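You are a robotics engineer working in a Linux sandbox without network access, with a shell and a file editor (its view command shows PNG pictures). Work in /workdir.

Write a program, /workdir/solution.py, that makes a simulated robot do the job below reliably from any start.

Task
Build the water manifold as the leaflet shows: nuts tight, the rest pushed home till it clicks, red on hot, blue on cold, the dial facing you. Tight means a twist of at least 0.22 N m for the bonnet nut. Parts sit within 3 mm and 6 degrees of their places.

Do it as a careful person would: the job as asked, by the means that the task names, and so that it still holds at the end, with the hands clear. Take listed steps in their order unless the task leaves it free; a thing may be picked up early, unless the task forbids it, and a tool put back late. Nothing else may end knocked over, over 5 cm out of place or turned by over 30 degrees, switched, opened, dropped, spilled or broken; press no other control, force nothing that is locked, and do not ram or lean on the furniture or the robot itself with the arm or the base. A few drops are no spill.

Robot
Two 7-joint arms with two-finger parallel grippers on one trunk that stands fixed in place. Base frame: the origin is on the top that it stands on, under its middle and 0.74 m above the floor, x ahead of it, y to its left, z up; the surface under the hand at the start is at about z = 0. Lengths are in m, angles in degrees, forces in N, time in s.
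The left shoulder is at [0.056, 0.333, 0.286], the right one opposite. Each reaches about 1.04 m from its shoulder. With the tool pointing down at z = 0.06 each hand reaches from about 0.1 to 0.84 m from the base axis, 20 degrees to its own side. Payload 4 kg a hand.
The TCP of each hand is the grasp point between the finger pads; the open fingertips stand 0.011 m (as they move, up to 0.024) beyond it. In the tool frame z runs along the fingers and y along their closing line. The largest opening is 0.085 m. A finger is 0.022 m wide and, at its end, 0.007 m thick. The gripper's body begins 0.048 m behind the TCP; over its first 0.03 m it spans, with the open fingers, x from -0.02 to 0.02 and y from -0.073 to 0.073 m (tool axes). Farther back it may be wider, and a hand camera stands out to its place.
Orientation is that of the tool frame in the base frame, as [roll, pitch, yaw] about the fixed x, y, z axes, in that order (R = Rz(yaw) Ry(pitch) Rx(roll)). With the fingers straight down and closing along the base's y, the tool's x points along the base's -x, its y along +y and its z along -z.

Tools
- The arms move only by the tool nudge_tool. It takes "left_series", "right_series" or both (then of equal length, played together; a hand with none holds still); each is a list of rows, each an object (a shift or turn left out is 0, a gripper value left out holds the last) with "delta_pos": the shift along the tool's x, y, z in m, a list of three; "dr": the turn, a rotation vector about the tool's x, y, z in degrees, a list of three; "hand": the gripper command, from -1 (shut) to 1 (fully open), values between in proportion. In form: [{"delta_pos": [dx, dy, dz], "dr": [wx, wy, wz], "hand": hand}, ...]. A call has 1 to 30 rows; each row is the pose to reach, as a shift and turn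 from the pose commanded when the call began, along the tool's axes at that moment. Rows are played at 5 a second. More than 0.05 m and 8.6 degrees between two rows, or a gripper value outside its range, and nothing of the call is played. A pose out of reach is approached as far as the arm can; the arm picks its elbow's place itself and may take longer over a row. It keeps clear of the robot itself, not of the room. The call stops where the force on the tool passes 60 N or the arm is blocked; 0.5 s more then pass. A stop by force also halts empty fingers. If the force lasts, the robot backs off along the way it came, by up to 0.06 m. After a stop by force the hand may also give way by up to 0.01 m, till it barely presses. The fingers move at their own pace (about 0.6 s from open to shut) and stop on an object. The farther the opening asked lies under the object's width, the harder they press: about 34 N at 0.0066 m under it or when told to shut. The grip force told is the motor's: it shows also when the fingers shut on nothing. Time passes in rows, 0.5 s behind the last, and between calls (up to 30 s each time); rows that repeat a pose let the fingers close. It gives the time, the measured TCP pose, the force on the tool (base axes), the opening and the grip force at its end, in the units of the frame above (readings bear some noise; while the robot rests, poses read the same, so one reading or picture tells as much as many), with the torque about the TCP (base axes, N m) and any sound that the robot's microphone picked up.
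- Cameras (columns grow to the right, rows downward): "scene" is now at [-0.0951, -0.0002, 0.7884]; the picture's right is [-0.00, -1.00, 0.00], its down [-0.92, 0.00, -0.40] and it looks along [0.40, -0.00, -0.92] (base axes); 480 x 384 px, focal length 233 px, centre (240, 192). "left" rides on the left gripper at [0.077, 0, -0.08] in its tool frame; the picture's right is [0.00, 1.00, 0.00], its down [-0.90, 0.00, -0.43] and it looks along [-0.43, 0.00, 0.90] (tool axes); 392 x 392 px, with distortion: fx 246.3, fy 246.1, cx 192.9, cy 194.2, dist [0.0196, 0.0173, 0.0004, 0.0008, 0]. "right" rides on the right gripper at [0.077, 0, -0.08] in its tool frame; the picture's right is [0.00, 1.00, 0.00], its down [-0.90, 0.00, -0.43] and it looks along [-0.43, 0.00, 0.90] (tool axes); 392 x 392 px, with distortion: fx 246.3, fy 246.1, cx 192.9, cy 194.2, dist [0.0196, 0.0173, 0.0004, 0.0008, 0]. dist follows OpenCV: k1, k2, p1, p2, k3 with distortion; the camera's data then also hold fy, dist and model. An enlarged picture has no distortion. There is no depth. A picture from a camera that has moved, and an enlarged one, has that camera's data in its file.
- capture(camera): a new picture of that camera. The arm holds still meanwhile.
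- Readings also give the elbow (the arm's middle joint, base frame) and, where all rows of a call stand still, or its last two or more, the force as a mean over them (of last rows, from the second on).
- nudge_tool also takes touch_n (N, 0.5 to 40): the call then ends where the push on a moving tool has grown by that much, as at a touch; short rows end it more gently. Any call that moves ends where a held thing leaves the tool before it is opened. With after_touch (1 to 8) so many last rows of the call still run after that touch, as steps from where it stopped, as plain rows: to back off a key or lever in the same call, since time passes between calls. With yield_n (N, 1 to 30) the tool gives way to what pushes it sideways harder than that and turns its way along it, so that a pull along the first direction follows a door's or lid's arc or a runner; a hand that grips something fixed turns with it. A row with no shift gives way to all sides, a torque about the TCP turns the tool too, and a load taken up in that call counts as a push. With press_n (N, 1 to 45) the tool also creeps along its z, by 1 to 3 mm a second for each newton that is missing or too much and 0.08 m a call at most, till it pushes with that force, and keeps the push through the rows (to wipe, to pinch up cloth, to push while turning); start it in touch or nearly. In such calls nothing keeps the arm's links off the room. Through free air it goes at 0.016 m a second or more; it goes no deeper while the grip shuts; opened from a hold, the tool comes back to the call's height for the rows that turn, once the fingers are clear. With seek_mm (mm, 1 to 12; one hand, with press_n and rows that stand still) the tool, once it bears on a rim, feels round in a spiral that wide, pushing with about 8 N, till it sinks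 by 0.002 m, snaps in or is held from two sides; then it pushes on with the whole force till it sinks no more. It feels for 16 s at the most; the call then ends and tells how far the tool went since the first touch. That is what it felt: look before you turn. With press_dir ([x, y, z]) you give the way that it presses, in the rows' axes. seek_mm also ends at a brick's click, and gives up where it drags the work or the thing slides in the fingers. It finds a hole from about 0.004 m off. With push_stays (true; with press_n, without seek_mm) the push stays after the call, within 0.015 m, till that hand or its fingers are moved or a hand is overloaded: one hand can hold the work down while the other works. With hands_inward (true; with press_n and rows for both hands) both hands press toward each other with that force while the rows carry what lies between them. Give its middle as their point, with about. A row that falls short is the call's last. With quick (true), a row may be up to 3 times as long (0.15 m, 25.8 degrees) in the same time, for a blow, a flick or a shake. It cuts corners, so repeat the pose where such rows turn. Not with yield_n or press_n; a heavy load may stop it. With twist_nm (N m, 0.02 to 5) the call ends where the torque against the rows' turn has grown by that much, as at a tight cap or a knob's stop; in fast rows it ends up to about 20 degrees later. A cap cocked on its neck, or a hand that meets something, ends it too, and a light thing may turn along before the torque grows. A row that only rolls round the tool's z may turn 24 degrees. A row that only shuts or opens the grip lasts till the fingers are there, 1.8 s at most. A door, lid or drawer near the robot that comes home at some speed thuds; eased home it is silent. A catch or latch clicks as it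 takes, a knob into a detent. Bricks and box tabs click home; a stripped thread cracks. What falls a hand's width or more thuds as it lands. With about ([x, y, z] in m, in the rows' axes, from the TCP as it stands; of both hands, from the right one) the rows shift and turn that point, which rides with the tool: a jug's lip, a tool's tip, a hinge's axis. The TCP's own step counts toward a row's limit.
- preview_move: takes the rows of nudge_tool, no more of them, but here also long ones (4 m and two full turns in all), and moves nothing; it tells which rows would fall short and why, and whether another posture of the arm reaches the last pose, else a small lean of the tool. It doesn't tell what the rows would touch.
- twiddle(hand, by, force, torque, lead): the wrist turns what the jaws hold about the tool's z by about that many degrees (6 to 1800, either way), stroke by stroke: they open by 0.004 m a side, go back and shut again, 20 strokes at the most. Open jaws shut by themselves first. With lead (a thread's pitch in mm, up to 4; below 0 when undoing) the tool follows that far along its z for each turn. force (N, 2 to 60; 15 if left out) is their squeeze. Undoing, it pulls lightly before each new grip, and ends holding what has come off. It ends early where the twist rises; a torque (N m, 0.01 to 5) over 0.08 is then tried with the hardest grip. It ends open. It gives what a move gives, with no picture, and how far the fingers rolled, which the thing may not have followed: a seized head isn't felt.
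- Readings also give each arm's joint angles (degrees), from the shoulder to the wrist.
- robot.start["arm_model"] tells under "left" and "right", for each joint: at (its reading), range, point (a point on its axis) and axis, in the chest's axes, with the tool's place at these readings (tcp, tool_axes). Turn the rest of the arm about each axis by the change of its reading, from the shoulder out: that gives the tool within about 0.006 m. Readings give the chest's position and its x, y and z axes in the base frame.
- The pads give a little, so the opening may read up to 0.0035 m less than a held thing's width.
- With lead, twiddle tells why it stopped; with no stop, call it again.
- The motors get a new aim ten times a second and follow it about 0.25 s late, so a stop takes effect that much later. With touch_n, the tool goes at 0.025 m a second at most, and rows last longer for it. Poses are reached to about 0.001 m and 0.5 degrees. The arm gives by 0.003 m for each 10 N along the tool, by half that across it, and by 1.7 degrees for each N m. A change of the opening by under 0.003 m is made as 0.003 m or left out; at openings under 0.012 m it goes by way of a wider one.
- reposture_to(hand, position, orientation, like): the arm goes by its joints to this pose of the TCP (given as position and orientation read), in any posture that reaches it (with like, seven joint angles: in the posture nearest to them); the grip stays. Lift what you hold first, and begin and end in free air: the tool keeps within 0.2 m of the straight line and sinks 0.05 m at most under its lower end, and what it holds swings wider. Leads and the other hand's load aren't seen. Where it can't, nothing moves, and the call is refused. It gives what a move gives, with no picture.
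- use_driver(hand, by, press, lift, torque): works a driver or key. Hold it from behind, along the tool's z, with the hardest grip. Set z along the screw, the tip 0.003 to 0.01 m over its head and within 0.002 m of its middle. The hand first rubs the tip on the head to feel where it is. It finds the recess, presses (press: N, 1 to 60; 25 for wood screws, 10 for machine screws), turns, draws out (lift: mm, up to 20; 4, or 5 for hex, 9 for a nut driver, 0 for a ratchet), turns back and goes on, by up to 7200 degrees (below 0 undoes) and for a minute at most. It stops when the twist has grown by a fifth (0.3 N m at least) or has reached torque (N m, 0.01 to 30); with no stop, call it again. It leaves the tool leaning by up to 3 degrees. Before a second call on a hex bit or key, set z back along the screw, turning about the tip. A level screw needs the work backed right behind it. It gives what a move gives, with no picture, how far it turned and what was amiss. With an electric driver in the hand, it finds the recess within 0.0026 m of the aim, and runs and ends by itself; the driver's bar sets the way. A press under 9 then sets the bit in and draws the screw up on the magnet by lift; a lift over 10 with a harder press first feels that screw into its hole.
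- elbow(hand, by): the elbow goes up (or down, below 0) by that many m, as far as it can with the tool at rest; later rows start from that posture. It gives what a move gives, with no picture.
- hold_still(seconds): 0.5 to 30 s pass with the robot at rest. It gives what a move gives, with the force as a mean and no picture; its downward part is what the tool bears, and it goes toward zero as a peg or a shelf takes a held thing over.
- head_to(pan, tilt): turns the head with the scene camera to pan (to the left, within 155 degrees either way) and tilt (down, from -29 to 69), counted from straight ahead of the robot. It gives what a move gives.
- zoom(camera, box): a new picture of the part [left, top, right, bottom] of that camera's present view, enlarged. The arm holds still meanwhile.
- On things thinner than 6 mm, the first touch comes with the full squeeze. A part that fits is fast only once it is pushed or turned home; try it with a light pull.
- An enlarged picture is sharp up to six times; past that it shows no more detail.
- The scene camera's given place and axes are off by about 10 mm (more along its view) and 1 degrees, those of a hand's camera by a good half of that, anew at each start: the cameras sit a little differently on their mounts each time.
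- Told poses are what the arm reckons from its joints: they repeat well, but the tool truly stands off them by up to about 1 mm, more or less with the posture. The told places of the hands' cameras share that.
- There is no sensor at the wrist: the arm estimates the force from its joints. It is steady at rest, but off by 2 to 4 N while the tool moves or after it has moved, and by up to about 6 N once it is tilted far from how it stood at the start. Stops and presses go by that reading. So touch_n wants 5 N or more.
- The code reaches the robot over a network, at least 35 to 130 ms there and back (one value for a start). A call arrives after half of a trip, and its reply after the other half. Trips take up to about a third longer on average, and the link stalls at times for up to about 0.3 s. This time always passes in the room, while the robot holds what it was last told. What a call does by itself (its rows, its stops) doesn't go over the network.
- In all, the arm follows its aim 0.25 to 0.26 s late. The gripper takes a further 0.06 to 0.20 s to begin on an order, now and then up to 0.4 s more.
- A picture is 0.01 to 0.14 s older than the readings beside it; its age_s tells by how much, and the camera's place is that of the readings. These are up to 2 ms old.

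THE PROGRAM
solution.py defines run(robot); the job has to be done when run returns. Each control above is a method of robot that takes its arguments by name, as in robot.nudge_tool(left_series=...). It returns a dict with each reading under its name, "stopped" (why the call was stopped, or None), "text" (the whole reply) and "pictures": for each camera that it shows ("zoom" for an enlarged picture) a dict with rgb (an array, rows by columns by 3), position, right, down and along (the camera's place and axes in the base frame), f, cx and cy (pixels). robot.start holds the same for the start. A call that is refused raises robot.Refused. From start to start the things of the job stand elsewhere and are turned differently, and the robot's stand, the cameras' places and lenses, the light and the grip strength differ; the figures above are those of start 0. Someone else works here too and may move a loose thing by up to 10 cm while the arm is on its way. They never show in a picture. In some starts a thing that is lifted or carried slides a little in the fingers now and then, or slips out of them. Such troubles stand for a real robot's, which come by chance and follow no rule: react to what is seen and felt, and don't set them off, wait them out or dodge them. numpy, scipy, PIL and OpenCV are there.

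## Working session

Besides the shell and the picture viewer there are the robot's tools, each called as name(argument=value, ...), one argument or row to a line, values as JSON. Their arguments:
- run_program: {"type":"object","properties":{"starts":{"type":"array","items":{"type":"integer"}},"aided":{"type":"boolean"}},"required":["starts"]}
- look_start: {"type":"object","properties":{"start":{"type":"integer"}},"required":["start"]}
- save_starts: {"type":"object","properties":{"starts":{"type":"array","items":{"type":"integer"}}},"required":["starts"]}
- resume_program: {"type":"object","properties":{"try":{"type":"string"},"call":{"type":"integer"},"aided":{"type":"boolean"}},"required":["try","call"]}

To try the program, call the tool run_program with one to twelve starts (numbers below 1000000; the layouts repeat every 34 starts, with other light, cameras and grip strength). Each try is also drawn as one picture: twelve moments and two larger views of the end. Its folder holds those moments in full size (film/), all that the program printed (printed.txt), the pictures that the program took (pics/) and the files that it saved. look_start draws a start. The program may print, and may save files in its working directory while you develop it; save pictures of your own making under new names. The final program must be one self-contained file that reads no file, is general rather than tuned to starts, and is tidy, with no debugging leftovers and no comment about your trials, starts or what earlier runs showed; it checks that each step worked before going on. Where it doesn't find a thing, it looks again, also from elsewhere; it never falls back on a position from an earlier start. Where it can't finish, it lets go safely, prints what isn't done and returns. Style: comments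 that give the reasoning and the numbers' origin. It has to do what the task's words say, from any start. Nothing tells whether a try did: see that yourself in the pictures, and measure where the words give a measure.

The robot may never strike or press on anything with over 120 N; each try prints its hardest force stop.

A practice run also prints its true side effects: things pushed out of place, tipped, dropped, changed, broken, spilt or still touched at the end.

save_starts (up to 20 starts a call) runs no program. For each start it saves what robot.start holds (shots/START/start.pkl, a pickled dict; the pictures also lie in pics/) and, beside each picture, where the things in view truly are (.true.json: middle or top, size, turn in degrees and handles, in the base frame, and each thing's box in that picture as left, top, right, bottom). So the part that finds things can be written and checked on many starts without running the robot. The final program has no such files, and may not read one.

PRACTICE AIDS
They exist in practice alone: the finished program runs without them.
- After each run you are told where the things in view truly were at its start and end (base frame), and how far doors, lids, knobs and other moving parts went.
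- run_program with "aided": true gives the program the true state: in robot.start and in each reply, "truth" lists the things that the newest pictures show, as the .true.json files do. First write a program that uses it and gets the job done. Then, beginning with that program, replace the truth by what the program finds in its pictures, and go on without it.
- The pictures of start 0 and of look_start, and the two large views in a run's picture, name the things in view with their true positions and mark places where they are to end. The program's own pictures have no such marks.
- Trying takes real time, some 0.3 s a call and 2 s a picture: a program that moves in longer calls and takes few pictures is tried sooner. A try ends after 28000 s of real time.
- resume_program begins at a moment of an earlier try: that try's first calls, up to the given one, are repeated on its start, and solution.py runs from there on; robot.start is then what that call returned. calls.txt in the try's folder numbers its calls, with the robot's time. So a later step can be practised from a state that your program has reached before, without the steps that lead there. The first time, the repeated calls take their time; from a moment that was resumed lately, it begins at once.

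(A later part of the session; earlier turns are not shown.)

View /tmp/a.png

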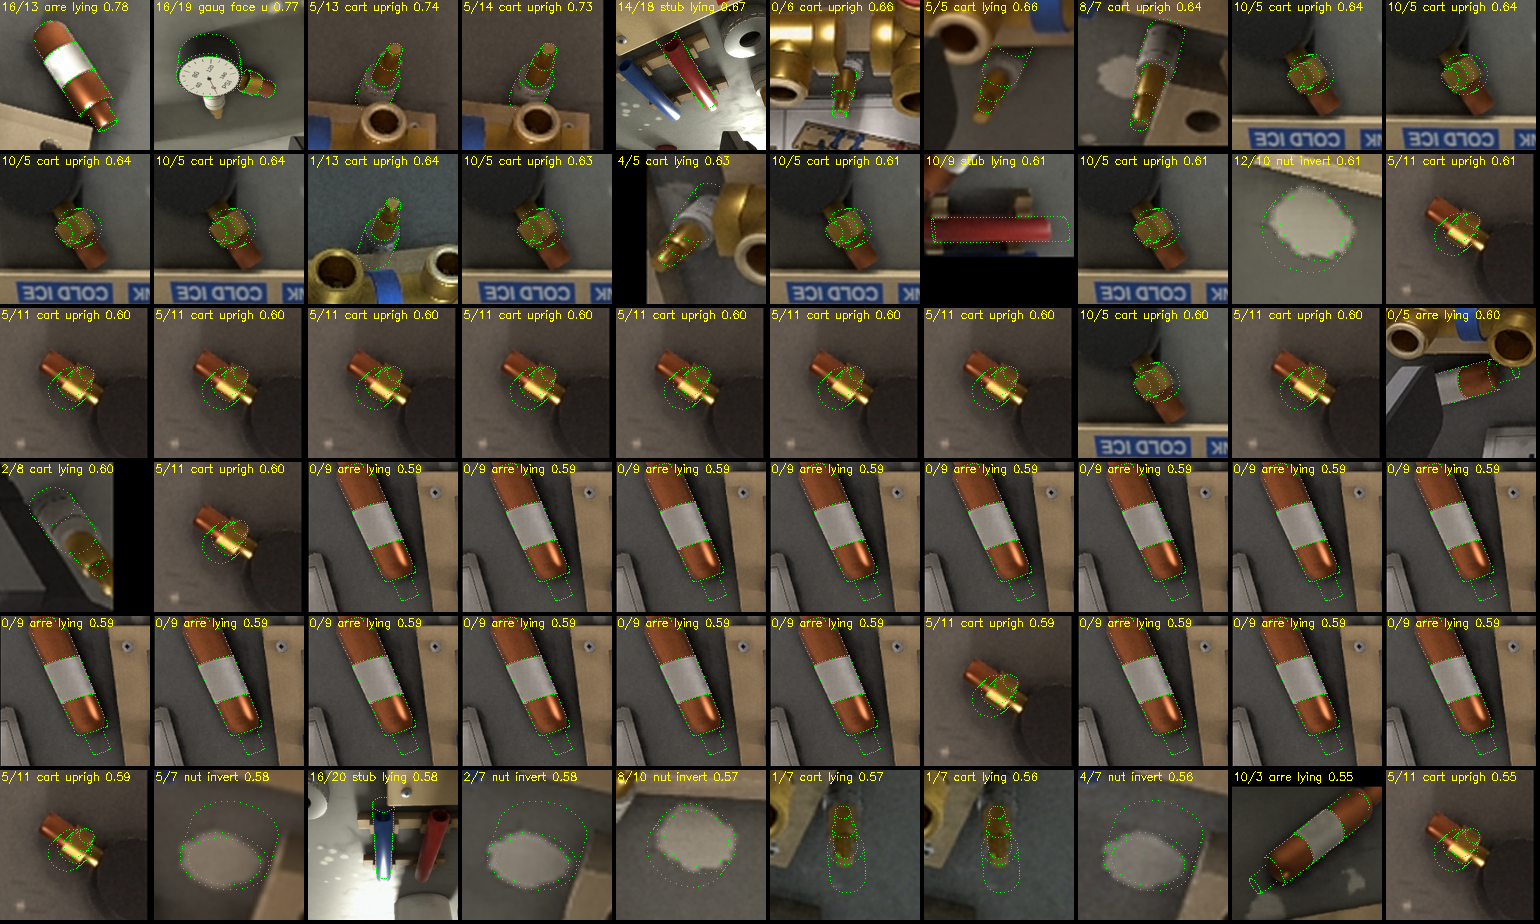

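```bash
cd /workdir && ls -la . src dev && cat dev/build.sh && cat src/1_geometry.py src/2_kit.py
```

```text
.:
total 104
drwxr-xr-x  9 agent agent  4096 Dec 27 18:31 .
drwxr-xr-x 22 root  root   4096 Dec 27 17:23 ..
drwxr-xr-x  2 agent agent  4096 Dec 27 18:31 data
drwxr-xr-x  2 agent agent  4096 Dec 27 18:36 dev
drwxr-xr-x  2 agent agent  4096 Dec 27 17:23 pics
drwxr-xr-x 27 agent agent  4096 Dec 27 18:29 runs
drwxr-xr-x 19 agent agent  4096 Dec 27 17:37 shots
-rw-r--r--  1 agent agent 65497 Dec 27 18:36 solution.py
drwxr-xr-x  2 agent agent  4096 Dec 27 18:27 src
drwxr-xr-x  3 agent agent  4096 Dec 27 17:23 start0

dev:
total 10076
drwxr-xr-x 2 agent agent     4096 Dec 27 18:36 .
drwxr-xr-x 9 agent agent     4096 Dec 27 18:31 ..
-rw-r--r-- 1 agent agent     3018 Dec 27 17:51 ba.py
-rw-r--r-- 1 agent agent     4748 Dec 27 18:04 base.py
-rwxr-xr-x 1 agent agent      116 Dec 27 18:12 build.sh
-rw-r--r-- 1 agent agent 10178236 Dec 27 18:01 cal0.pkl
-rw-r--r-- 1 agent agent     2361 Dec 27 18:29 collect.py
-rw-r--r-- 1 agent agent    65497 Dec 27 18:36 core.py
-rw-r--r-- 1 agent agent     2613 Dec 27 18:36 evalfind.py
-rw-r--r-- 1 agent agent     1574 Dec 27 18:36 extra.pkl
-rw-r--r-- 1 agent agent      681 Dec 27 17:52 ortho.py
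-rw-r--r-- 1 agent agent      998 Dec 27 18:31 recal.py
-rw-r--r-- 1 agent agent     3399 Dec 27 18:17 refine.py
-rw-r--r-- 1 agent agent     3140 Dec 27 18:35 refkind.py
-rwxr-xr-x 1 agent agent      439 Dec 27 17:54 show.py
-rw-r--r-- 1 agent agent     1313 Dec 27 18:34 showrec.py
-rw-r--r-- 1 agent agent     3402 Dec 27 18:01 sweep.py
-rwxr-xr-x 1 agent agent      772 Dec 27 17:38 tile.py
-rw-r--r-- 1 agent agent     1165 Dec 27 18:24 viz.py

src:
total 88
drwxr-xr-x 2 agent agent  4096 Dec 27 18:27 .
drwxr-xr-x 9 agent agent  4096 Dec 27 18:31 ..
-rw-r--r-- 1 agent agent  5784 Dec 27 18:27 1_geometry.py
-rw-r--r-- 1 agent agent 12636 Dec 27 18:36 2_kit.py
-rw-r--r-- 1 agent agent 11638 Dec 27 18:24 3_vision.py
-rw-r--r-- 1 agent agent  9241 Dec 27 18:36 3b_finder.py
-rw-r--r-- 1 agent agent 12569 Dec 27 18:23 4_robot.py
-rw-r--r-- 1 agent agent  8051 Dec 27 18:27 5_room.py
-rw-r--r-- 1 agent agent  5578 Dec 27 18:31 6_sight.py
#!/bin/bash
# build.sh [dev tail files...]
cd /workdir; cat src/*.py "$@" > solution.py; cat src/*.py > dev/core.py
"""Builds the water manifold as its leaflet shows.

The leaflet's order is: cartridges, bonnet nuts, valve wheels, pipe stubs, hammer arresters, gauge.
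The program finds the manifold and calibrates its cameras on it. Then it takes each part through
one cycle: look, plan, grasp, measure the part in the fingers, put it in, make it fast, check it.

Unless said otherwise, places are in the bench frame: its origin is on the bench top under the
middle of the manifold, x points to the back of the board, y to the hot end, z up. Poses are 4 x 4
matrices, lengths are in m and angles in degrees. The tables of dimensions are in mm.
"""
import functools
import itertools
import math

import cv2
import numpy as np
from scipy import ndimage
from scipy.optimize import least_squares
from scipy.spatial.transform import Rotation

MM = 0.001
X, Y, Z = np.eye(3)


class Setback(Exception):
    """A step did not work out; the caller looks again and tries anew."""


# ------------------------------------------------------------------------------------------------
# Geometry
# ------------------------------------------------------------------------------------------------

def norm(v):
    return np.linalg.norm(v, axis=-1)


def unit(v):
    return v / np.maximum(norm(v), 1e-12)[..., None]


def frame(rotation=np.eye(3), position=(0, 0, 0)):
    pose = np.eye(4)
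    pose[:3, :3], pose[:3, 3] = rotation, position
    return pose


def shift(offset):
    return frame(position=offset)


def turn(axis, degrees):
    return frame(Rotation.from_rotvec(np.asarray(axis) * degrees, degrees=True).as_matrix())


def small_move(six):
    """The pose made of a shift (first three numbers) and a rotation vector in degrees."""
    return frame(cv2.Rodrigues(np.radians(np.asarray(six[3:], float)))[0], six[:3])


def about(point, move):
    """The same move, with its rotation taken about a point."""
    return shift(point) @ move @ shift(-np.asarray(point))


def inverse(pose):
    return frame(pose[:3, :3].T, -pose[:3, :3].T @ pose[:3, 3])


def apply(pose, points):
    """Points carried by one pose, or by each of a stack of poses."""
    if pose.ndim == 2:
        return points @ pose[:3, :3].T + pose[:3, 3]
    return points @ pose[:, :3, :3].transpose(0, 2, 1) + pose[:, None, :3, 3]


def rotation_between(a, b):
    """The rotation vector (degrees, in the axes of pose a) that leads from pose a to pose b."""
    return Rotation.from_matrix(a[:3, :3].T @ b[:3, :3]).as_rotvec(degrees=True)


def angle_between(u, v):
    return math.degrees(math.acos(np.clip(unit(u) @ unit(v), -1, 1)))


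def align(u, v):
    """The least rotation that takes direction u to direction v."""
    axis = np.cross(u, v)
    if norm(axis) < 1e-9:
        axis = np.cross(u, (0.36, 0.48, 0.8))
    return turn(unit(axis), angle_between(u, v))


def between(a, b, share):
    """The pose that share of the way from a to b."""
    turned = a @ small_move([0, 0, 0, *(rotation_between(a, b) * share)])
    return frame(turned[:3, :3], a[:3, 3] + (b[:3, 3] - a[:3, 3]) * share)


def box(x, y, z, pose=np.eye(4)):
    """A solid box from its three ranges in mm."""
    low, high = np.sort(np.array([x, y, z], float).T * MM, axis=0)
    return pose @ shift((low + high) / 2), (high - low) / 2, False


def rod(a, b, radius):
    """A solid cylinder from its two ends and radius in mm."""
    a, b = np.array(a, float) * MM, np.array(b, float) * MM
    half = np.array([radius * MM, radius * MM, norm(b - a) / 2])
    return shift((a + b) / 2) @ align(Z, b - a), half, True


def moved(pose, solids):
    return [(pose @ place, half, is_round) for place, half, is_round in solids]


def distance(solids, points, within=0.06):
    """Signed distance from each point to the nearest solid, cut off at `within`."""
    flat = np.float32(points).reshape(-1, 3)
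    order = np.argsort(flat[:, 2])  # most solids are low, so most points can be passed over
    flat = np.ascontiguousarray(flat[order].T)
    nearest = np.full(len(order), within, np.float32)
    for pose, half, is_round in solids:
        centre, extent = np.float32(pose[:3, 3]), np.float32(abs(pose[:3, :3]) @ half + within)
        x, y, _ = flat[:, :np.searchsorted(flat[2], centre[2] + extent[2])]
        near = np.flatnonzero((abs(x - centre[0]) < extent[0]) & (abs(y - centre[1]) < extent[1]))
        if len(near):
            x, y, z = abs(np.float32(pose[:3, :3].T) @ (flat[:, near] - centre[:, None]))
            a, b, c = np.float32(half)
            over = (np.hypot(x, y) - a, z - c) if is_round else (x - a, y - b, z - c)
            outside = np.sqrt(sum(np.maximum(o, 0) ** 2 for o in over))
            nearest[near] = np.minimum(nearest[near], outside + np.minimum(np.maximum.reduce(over), 0))
    result = np.empty_like(nearest)
    result[order] = nearest
    return result.reshape(points.shape[:-1])


def hidden(solids, eye, points, skin=0.7 * MM):
    """Which points have a solid between them and the eye. Each solid is shrunk by `skin`, so that
    it doesn't hide its own surface."""
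    blocked = np.zeros(len(points), bool)
    for pose, half, is_round in solids:
        half = half - skin
        start = (eye - pose[:3, 3]) @ pose[:3, :3]
        way = (points - eye) @ pose[:3, :3] + 1e-12
        first, second = (-half - start) / way, (half - start) / way
        enter, leave = np.minimum(first, second), np.maximum(first, second)
        if is_round:
            a, b = (way[:, :2] ** 2).sum(1), way[:, :2] @ start[:2]
            square = b * b - a * (start[:2] @ start[:2] - half[0] ** 2)
            root = np.sqrt(np.maximum(square, 0))
            enter[:, 0], leave[:, 0] = (-b - root) / a, (-b + root) / a
        blocked |= np.maximum(enter.max(1), 0) < np.minimum(leave.min(1), 1)
    return blocked


# ------------------------------------------------------------------------------------------------
# The kit. All its dimensions were measured in calibrated, enlarged pictures.
# ------------------------------------------------------------------------------------------------

RED, BLUE, COPPER, BRASS, PALE, DARK, WOOD, BARE, ANY = range(9)  # materials; BARE is the bench top

VALVES = ((134.7, RED), (67.9, RED), (-67.9, BLUE), (-134.7, BLUE))  # y, and hot or cold
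ARRESTER_SOCKETS, GAUGE_SOCKET = (199.6, -199.6), -2.95              # y
CLIPS = ((162, RED), (101, RED), (-33, BLUE), (-162, BLUE))          # y
BOARD_X, BOARD_Y, BOARD_TOP = (-75.2, 49.8), (-244.5, 244.5), 18
BLOCK_X, BLOCK_Y, BLOCK_TOP = (-38, 87.8), (292.3, 417.5), 19        # one each side
CRADLE_X, CRADLE_Y, CRADLE_TOP = (-173, -101), (180, 268), 8         # one each side
LABEL_X, LABEL_Y = (-70.2, -57.6), 28.7                              # y: each way from its valve
PIPE_Z, NECK_TOP, SOCKET_TOP, PORT_FACE = 45.6, 85, 79.6, -46.3
BENCH_X, BENCH_Y = (-460, 350), (-600, 600)


def manifold_solids():
    solids = [rod((0, -232, PIPE_Z), (0, 232, PIPE_Z), 16.5)]
    for y, _ in CLIPS:
        solids += [box((-25, 25), (y - 8, y + 8), (0, 44)), rod((0, y - 8, PIPE_Z), (0, y + 8, PIPE_Z), 19)]
    for y, _ in VALVES:
        solids += [rod((0, y, PIPE_Z), (0, y, 73), 16.5), rod((0, y, 70), (0, y, NECK_TOP), 15),
                   rod((0, y, PIPE_Z), (PORT_FACE, y, PIPE_Z), 13.2)]
    return solids + [rod((0, y, PIPE_Z), (0, y, SOCKET_TOP), 12.8) for y in (*ARRESTER_SOCKETS, GAUGE_SOCKET)]


def woodwork_solids():
    solids = [box(BOARD_X, BOARD_Y, (-5, BOARD_TOP))]
    for side in (1, -1):
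        solids.append(box(BLOCK_X, np.multiply(BLOCK_Y, side), (-5, BLOCK_TOP)))
        for x in (CRADLE_X[0] + 6, CRADLE_X[1] - 6):  # two rails with a peg each side of a stub
            solids.append(box((x - 6, x + 6), np.multiply(CRADLE_Y, side), (-5, CRADLE_TOP)))
            solids += [box((x - 6, x + 6), (y * side - 1.5, y * side + 1.5), (0, 15))
                       for y in (190.5, 213.5, 234.5, 257.5)]
    return solids


def support(point):
    """The height of what a part at this place rests on."""
    x, y = point[0] / MM, abs(point[1]) / MM
    for (x0, x1), (y0, y1), top in ((BOARD_X, BOARD_Y, BOARD_TOP), (BLOCK_X, BLOCK_Y, BLOCK_TOP),
                                    (CRADLE_X, CRADLE_Y, CRADLE_TOP)):
        if x0 < x < x1 and y0 < y < y1:
            return top * MM
    return 0.0


MANIFOLD = manifold_solids()
FIXTURES = MANIFOLD + woodwork_solids()
LABELS = [box(LABEL_X, (y - LABEL_Y, y + LABEL_Y), (BOARD_TOP - 1, BOARD_TOP + 1)) for y, _ in VALVES]
# The leaflet leans back 34 degrees on a stand. The bench is in a corner: one wall is behind it and
# one at its cold end. These are drawn about 10 mm too near, since they are only to be kept clear of.
LEAFLET = [box((0, 20), (-205, 225), (-20, 350), shift((0.122, 0, 0)) @ turn(Y, 34)),
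           box((200, 370), (-190, 210), (0, 120))]
WALLS = [box((360, 900), (-900, 1500), (-500, 2000)), box((-1500, 900), (-1200, -615), (-500, 2000))]
BENCH = [box((-1500, 900), (-900, 900), (-300, 0))]


def circle(pose, radius, z, count):
    """Points and tangents of a circle about a pose's z axis (mm)."""
    a = (np.arange(count) + 0.5) * 2 * np.pi / count
    outward = np.stack([np.cos(a), np.sin(a), 0 * a], 1)
    return apply(pose, (outward * radius + Z * z) * MM), np.cross(Z, outward) @ pose[:3, :3].T


def line(a, b, count):
    """Points and tangents of a line (mm)."""
    a, b = np.array(a, float) * MM, np.array(b, float) * MM
    return a + ((np.arange(count) + 0.5) / count)[:, None] * (b - a), np.tile(unit(b - a), (count, 1))


def rectangle(x, y, z, spacing):
    corners = np.array([(x[0], y[0], z), (x[1], y[0], z), (x[1], y[1], z), (x[0], y[1], z)], float)
    return [line(a, b, max(2, int(norm(b - a) / spacing)))
            for a, b in zip(corners, np.roll(corners, 1, 0))]


def gather(curves):
    """Joins ((points, tangents), material) entries into three arrays."""
    return (np.vstack([c[0] for c, _ in curves]), np.vstack([c[1] for c, _ in curves]),
            np.concatenate([np.full(len(c[0]), material) for c, material in curves]))


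class BenchModel:
    """The sharp edges and the colours of the fixtures, on which the cameras are calibrated."""
    solids = FIXTURES
    centre = np.zeros(3)

    def __init__(self):
        curves = [(side, WOOD) for side in rectangle(BOARD_X, BOARD_Y, BOARD_TOP - 1, 12)]  # bevelled
        for y, colour in VALVES:
            label = rectangle(LABEL_X, (y - LABEL_Y, y + LABEL_Y), BOARD_TOP + 0.2, 5)
            curves += [(side, colour) for side in label]
            curves.append((circle(shift(Y * y * MM), 10.4, 82.9, 20), BRASS))
        for y in (*ARRESTER_SOCKETS, GAUGE_SOCKET):
            curves.append((circle(shift(Y * y * MM), 7.6, 78.05, 28), ANY))
        patches = [((x, y + dy, 60), BRASS) for y, _ in VALVES for x in (-34, -22, -10) for dy in (-7, 7)]
        patches += [((x, y, 62), colour) for y, colour in CLIPS for x in (-12, -6, 0, 6, 12)]
        patches += [((-88, y, 0), BARE) for y in range(-165, 166, 22)]
        for side in (1, -1):
            curves += [(edge, WOOD) for edge in rectangle(BLOCK_X, np.multiply(BLOCK_Y, side), BLOCK_TOP - 1, 12)]
            patches += [((x, y * side, BOARD_TOP), WOOD) for x in (-68, -54, -40) for y in (18, 180, 208, 236)]
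            patches += [((x, y * side, BLOCK_TOP), WOOD) for x in (-30, 25, 80) for y in (300, 355, 410)]
            patches += [((x, y * side, 0), BARE) for x in (-30, 5, 40) for y in (262, 280, 440)]
            patches += [((x, y * side, 0), BARE) for x in (-52, 110) for y in (310, 355, 400)]
        points, tangents, materials = gather(curves)
        self.outline = points, tangents, materials
        self.patches = np.array([p for p, _ in patches]) * MM, np.array([m for _, m in patches])
        # Bores and bevels are not part of the solids, so sight of their rims is tested higher up.
        self.lookouts = points + Z * MM * np.where(points[:, 2:] > 70 * MM, 2.5, 1)

    def edges(self, eye):
        seen = ~hidden(self.solids, eye, self.lookouts)
        return tuple(a[seen] for a in self.outline)


class Kind:
    """One kind of loose part, made of cylinders. Its z runs from the end that goes in first.

    A body is (pose of its axis, cylinders, rings, faces): cylinders are (from z, to z, radius,
    material), rings are circular edges (z, radius, material), and faces are flat coloured rings
    (z, radius, material, which way it faces).
    """

    def __init__(self, name, family, count, bodies, rests):
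        self.name, self.family, self.count, self.bodies = name, family, count, bodies
        self.solids = [solid for pose, cylinders, _, _ in bodies for z0, z1, radius, _ in cylinders
                       for solid in moved(pose, [rod(Z * z0, Z * z1, radius)])]
        self.rings = gather([(circle(pose, radius, z, int(14 + 1.6 * radius)), material)
                             for pose, _, rings, _ in bodies for z, radius, material in rings])
        skin, hull = [], []
        for pose, cylinders, _, faces in bodies:
            for z0, z1, radius, material in cylinders:
                for z in np.linspace(z0 + 2, z1 - 2, 2 + int((z1 - z0) / 9)):
                    points, tangents = circle(pose, radius, z, int(5 + 0.6 * radius))
                    skin.append(((points, np.cross(tangents, pose[:3, 2])), material))
                hull += [circle(pose, radius, z, int(4 + 0.8 * radius))[0]
                         for z in np.linspace(z0, z1, 2 + int((z1 - z0) / 12))]
            for z, radius, material, way in faces:
                points = circle(pose, radius, z, int(2 + radius))[0]
                skin.append(((points, np.tile(pose[:3, 2] * way, (len(points), 1))), material))
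        self.skin = gather(skin)  # points, outward normals, materials
        self.hull = np.vstack(hull)
        self.centre = (self.hull.min(0) + self.hull.max(0)) / 2
        self.radius = norm(self.hull - self.centre).max()
        # The ways it can rest on a level surface, with its centre over the origin.
        self.rests = {}
        for rest, (rotation, height) in rests.items():
            self.rests[rest] = shift(Z * height * MM) @ rotation @ shift(-self.centre)

    def edges(self, eye):
        """The edges that an eye at this place (in the part's frame) sees: rings and outlines."""
        curves = []
        for pose, cylinders, _, _ in self.bodies:
            x, y, _ = apply(inverse(pose), eye) / MM
            for z0, z1, radius, material in cylinders:
                if math.hypot(x, y) < 1.5 * radius:
                    continue
                for side in (1, -1):
                    a = math.atan2(y, x) + side * math.acos(radius / math.hypot(x, y))
                    u, v = radius * math.cos(a), radius * math.sin(a)
                    points, tangents = line((u, v, z0 + 1), (u, v, z1 - 1), max(2, int((z1 - z0) / 2.5)))
                    curves.append(((apply(pose, points), tangents @ pose[:3, :3].T), material))
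        joined = [np.concatenate(pair) for pair in zip(self.rings, gather(curves))] if curves else self.rings
        seen = ~hidden(self.solids, eye, joined[0], skin=0.4 * MM)
        return tuple(a[seen] for a in joined)


def make_kinds():
    same, over, lying = np.eye(4), turn(X, 180), turn(Y, 90)
    dial = shift(Z * 62 * MM) @ turn(Y, 90)  # the gauge's dial faces along the part's x

    def wheel(name, colour):
        return Kind(name, "wheel", 2,
                    [(same, [(0, 15, 19.9, colour), (15, 19, 16, colour)],
                      [(0, 19.6, colour), (15, 19.9, colour), (19, 6.2, colour)],
                      [(19, 2.5, PALE, 1), (19, 9.5, colour, 1), (19, 14, colour, 1),
                       (0, 2.5, colour, -1), (0, 11, colour, -1), (0, 16, colour, -1)])],
                    {"upright": (same, 9.5), "inverted": (over, 9.5)})

    def stub(name, colour):
        return Kind(name, "stub", 2,
                    [(same, [(0, 100, 8, colour)], [(0, 7.8, colour), (100, 7.8, colour)], [])],
                    {"lying": (lying, 8)})

    return [
        Kind("valve cartridge", "cartridge", 4,
             [(same, [(0, 24, 10.1, PALE), (24, 40, 6.4, BRASS), (40, 52, 4.5, BRASS)],
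               [(0.7, 10.1, PALE), (24, 10, PALE), (24, 6.4, BRASS), (40, 6.2, BRASS), (51.8, 4.1, BRASS)],
               [(52, 1.5, BRASS, 1)])],
             {"upright": (same, 26), "lying": (lying, 10)}),
        Kind("bonnet nut", "nut", 4,
             [(same, [(0, 15, 19, ANY)], [(0, 18.7, ANY), (14.4, 19.1, ANY), (15, 7.3, ANY), (0, 15.3, ANY)],
               [(15, 3, DARK, 1), (15, 11, PALE, 1), (15, 15, PALE, 1), (0, 17, PALE, -1)])],
             {"upright": (same, 7.5), "inverted": (over, 7.5)}),
        wheel("red valve wheel", RED), wheel("blue valve wheel", BLUE),
        stub("red pipe stub", RED), stub("blue pipe stub", BLUE),
        Kind("hammer arrester", "arrester", 2,
             [(same, [(0, 17, 7.3, COPPER), (17, 42.8, 12.7, COPPER), (42.8, 69.6, 13, PALE),
                      (69.6, 87, 12.7, COPPER), (87, 92.5, 10.8, COPPER), (92.5, 96, 7, COPPER)],
               [(0.2, 7, COPPER), (17.6, 12.4, COPPER), (42.8, 13, COPPER), (69.6, 13, COPPER),
                (95.8, 6.8, COPPER)], [])],
             {"lying": (lying, 13)}),
        Kind("pressure gauge", "gauge", 1,
             [(same, [(0, 17, 7.4, COPPER), (17, 29, 9.6, BRASS), (29, 38, 6.2, BRASS)],
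               [(0.2, 7, COPPER), (17, 9.6, BRASS), (29, 9.6, BRASS)], []),
              (dial, [(-11, 11, 24.8, DARK)], [(-10.2, 24.8, ANY), (10.2, 24.8, ANY), (11, 23, ANY)],
               [(11, 8, PALE, 1), (11, 16, PALE, 1), (-11, 8, DARK, -1), (-11, 19, DARK, -1)])],
             {"face down": (lying, 11), "face up": (turn(Y, -90), 11)}),
    ]


KINDS = {kind.name: kind for kind in make_kinds()}
BENCH_MODEL = BenchModel()


class Part:
    """A loose part as last seen. `pixel` is the size of a pixel there: the smaller, the surer."""

    def __init__(self, kind, pose, rest, score, pixel):
        self.kind, self.pose, self.rest, self.score, self.pixel = kind, pose, rest, score, pixel

    @property
    def centre(self):
        return apply(self.pose, self.kind.centre)

    @property
    def solids(self):
        return moved(self.pose, self.kind.solids)

    def overlaps(self, solids):
        """Whether the part would have to lie well inside one of these solids."""
        return distance(solids, apply(self.pose, self.kind.hull)).min() < -4 * MM
```

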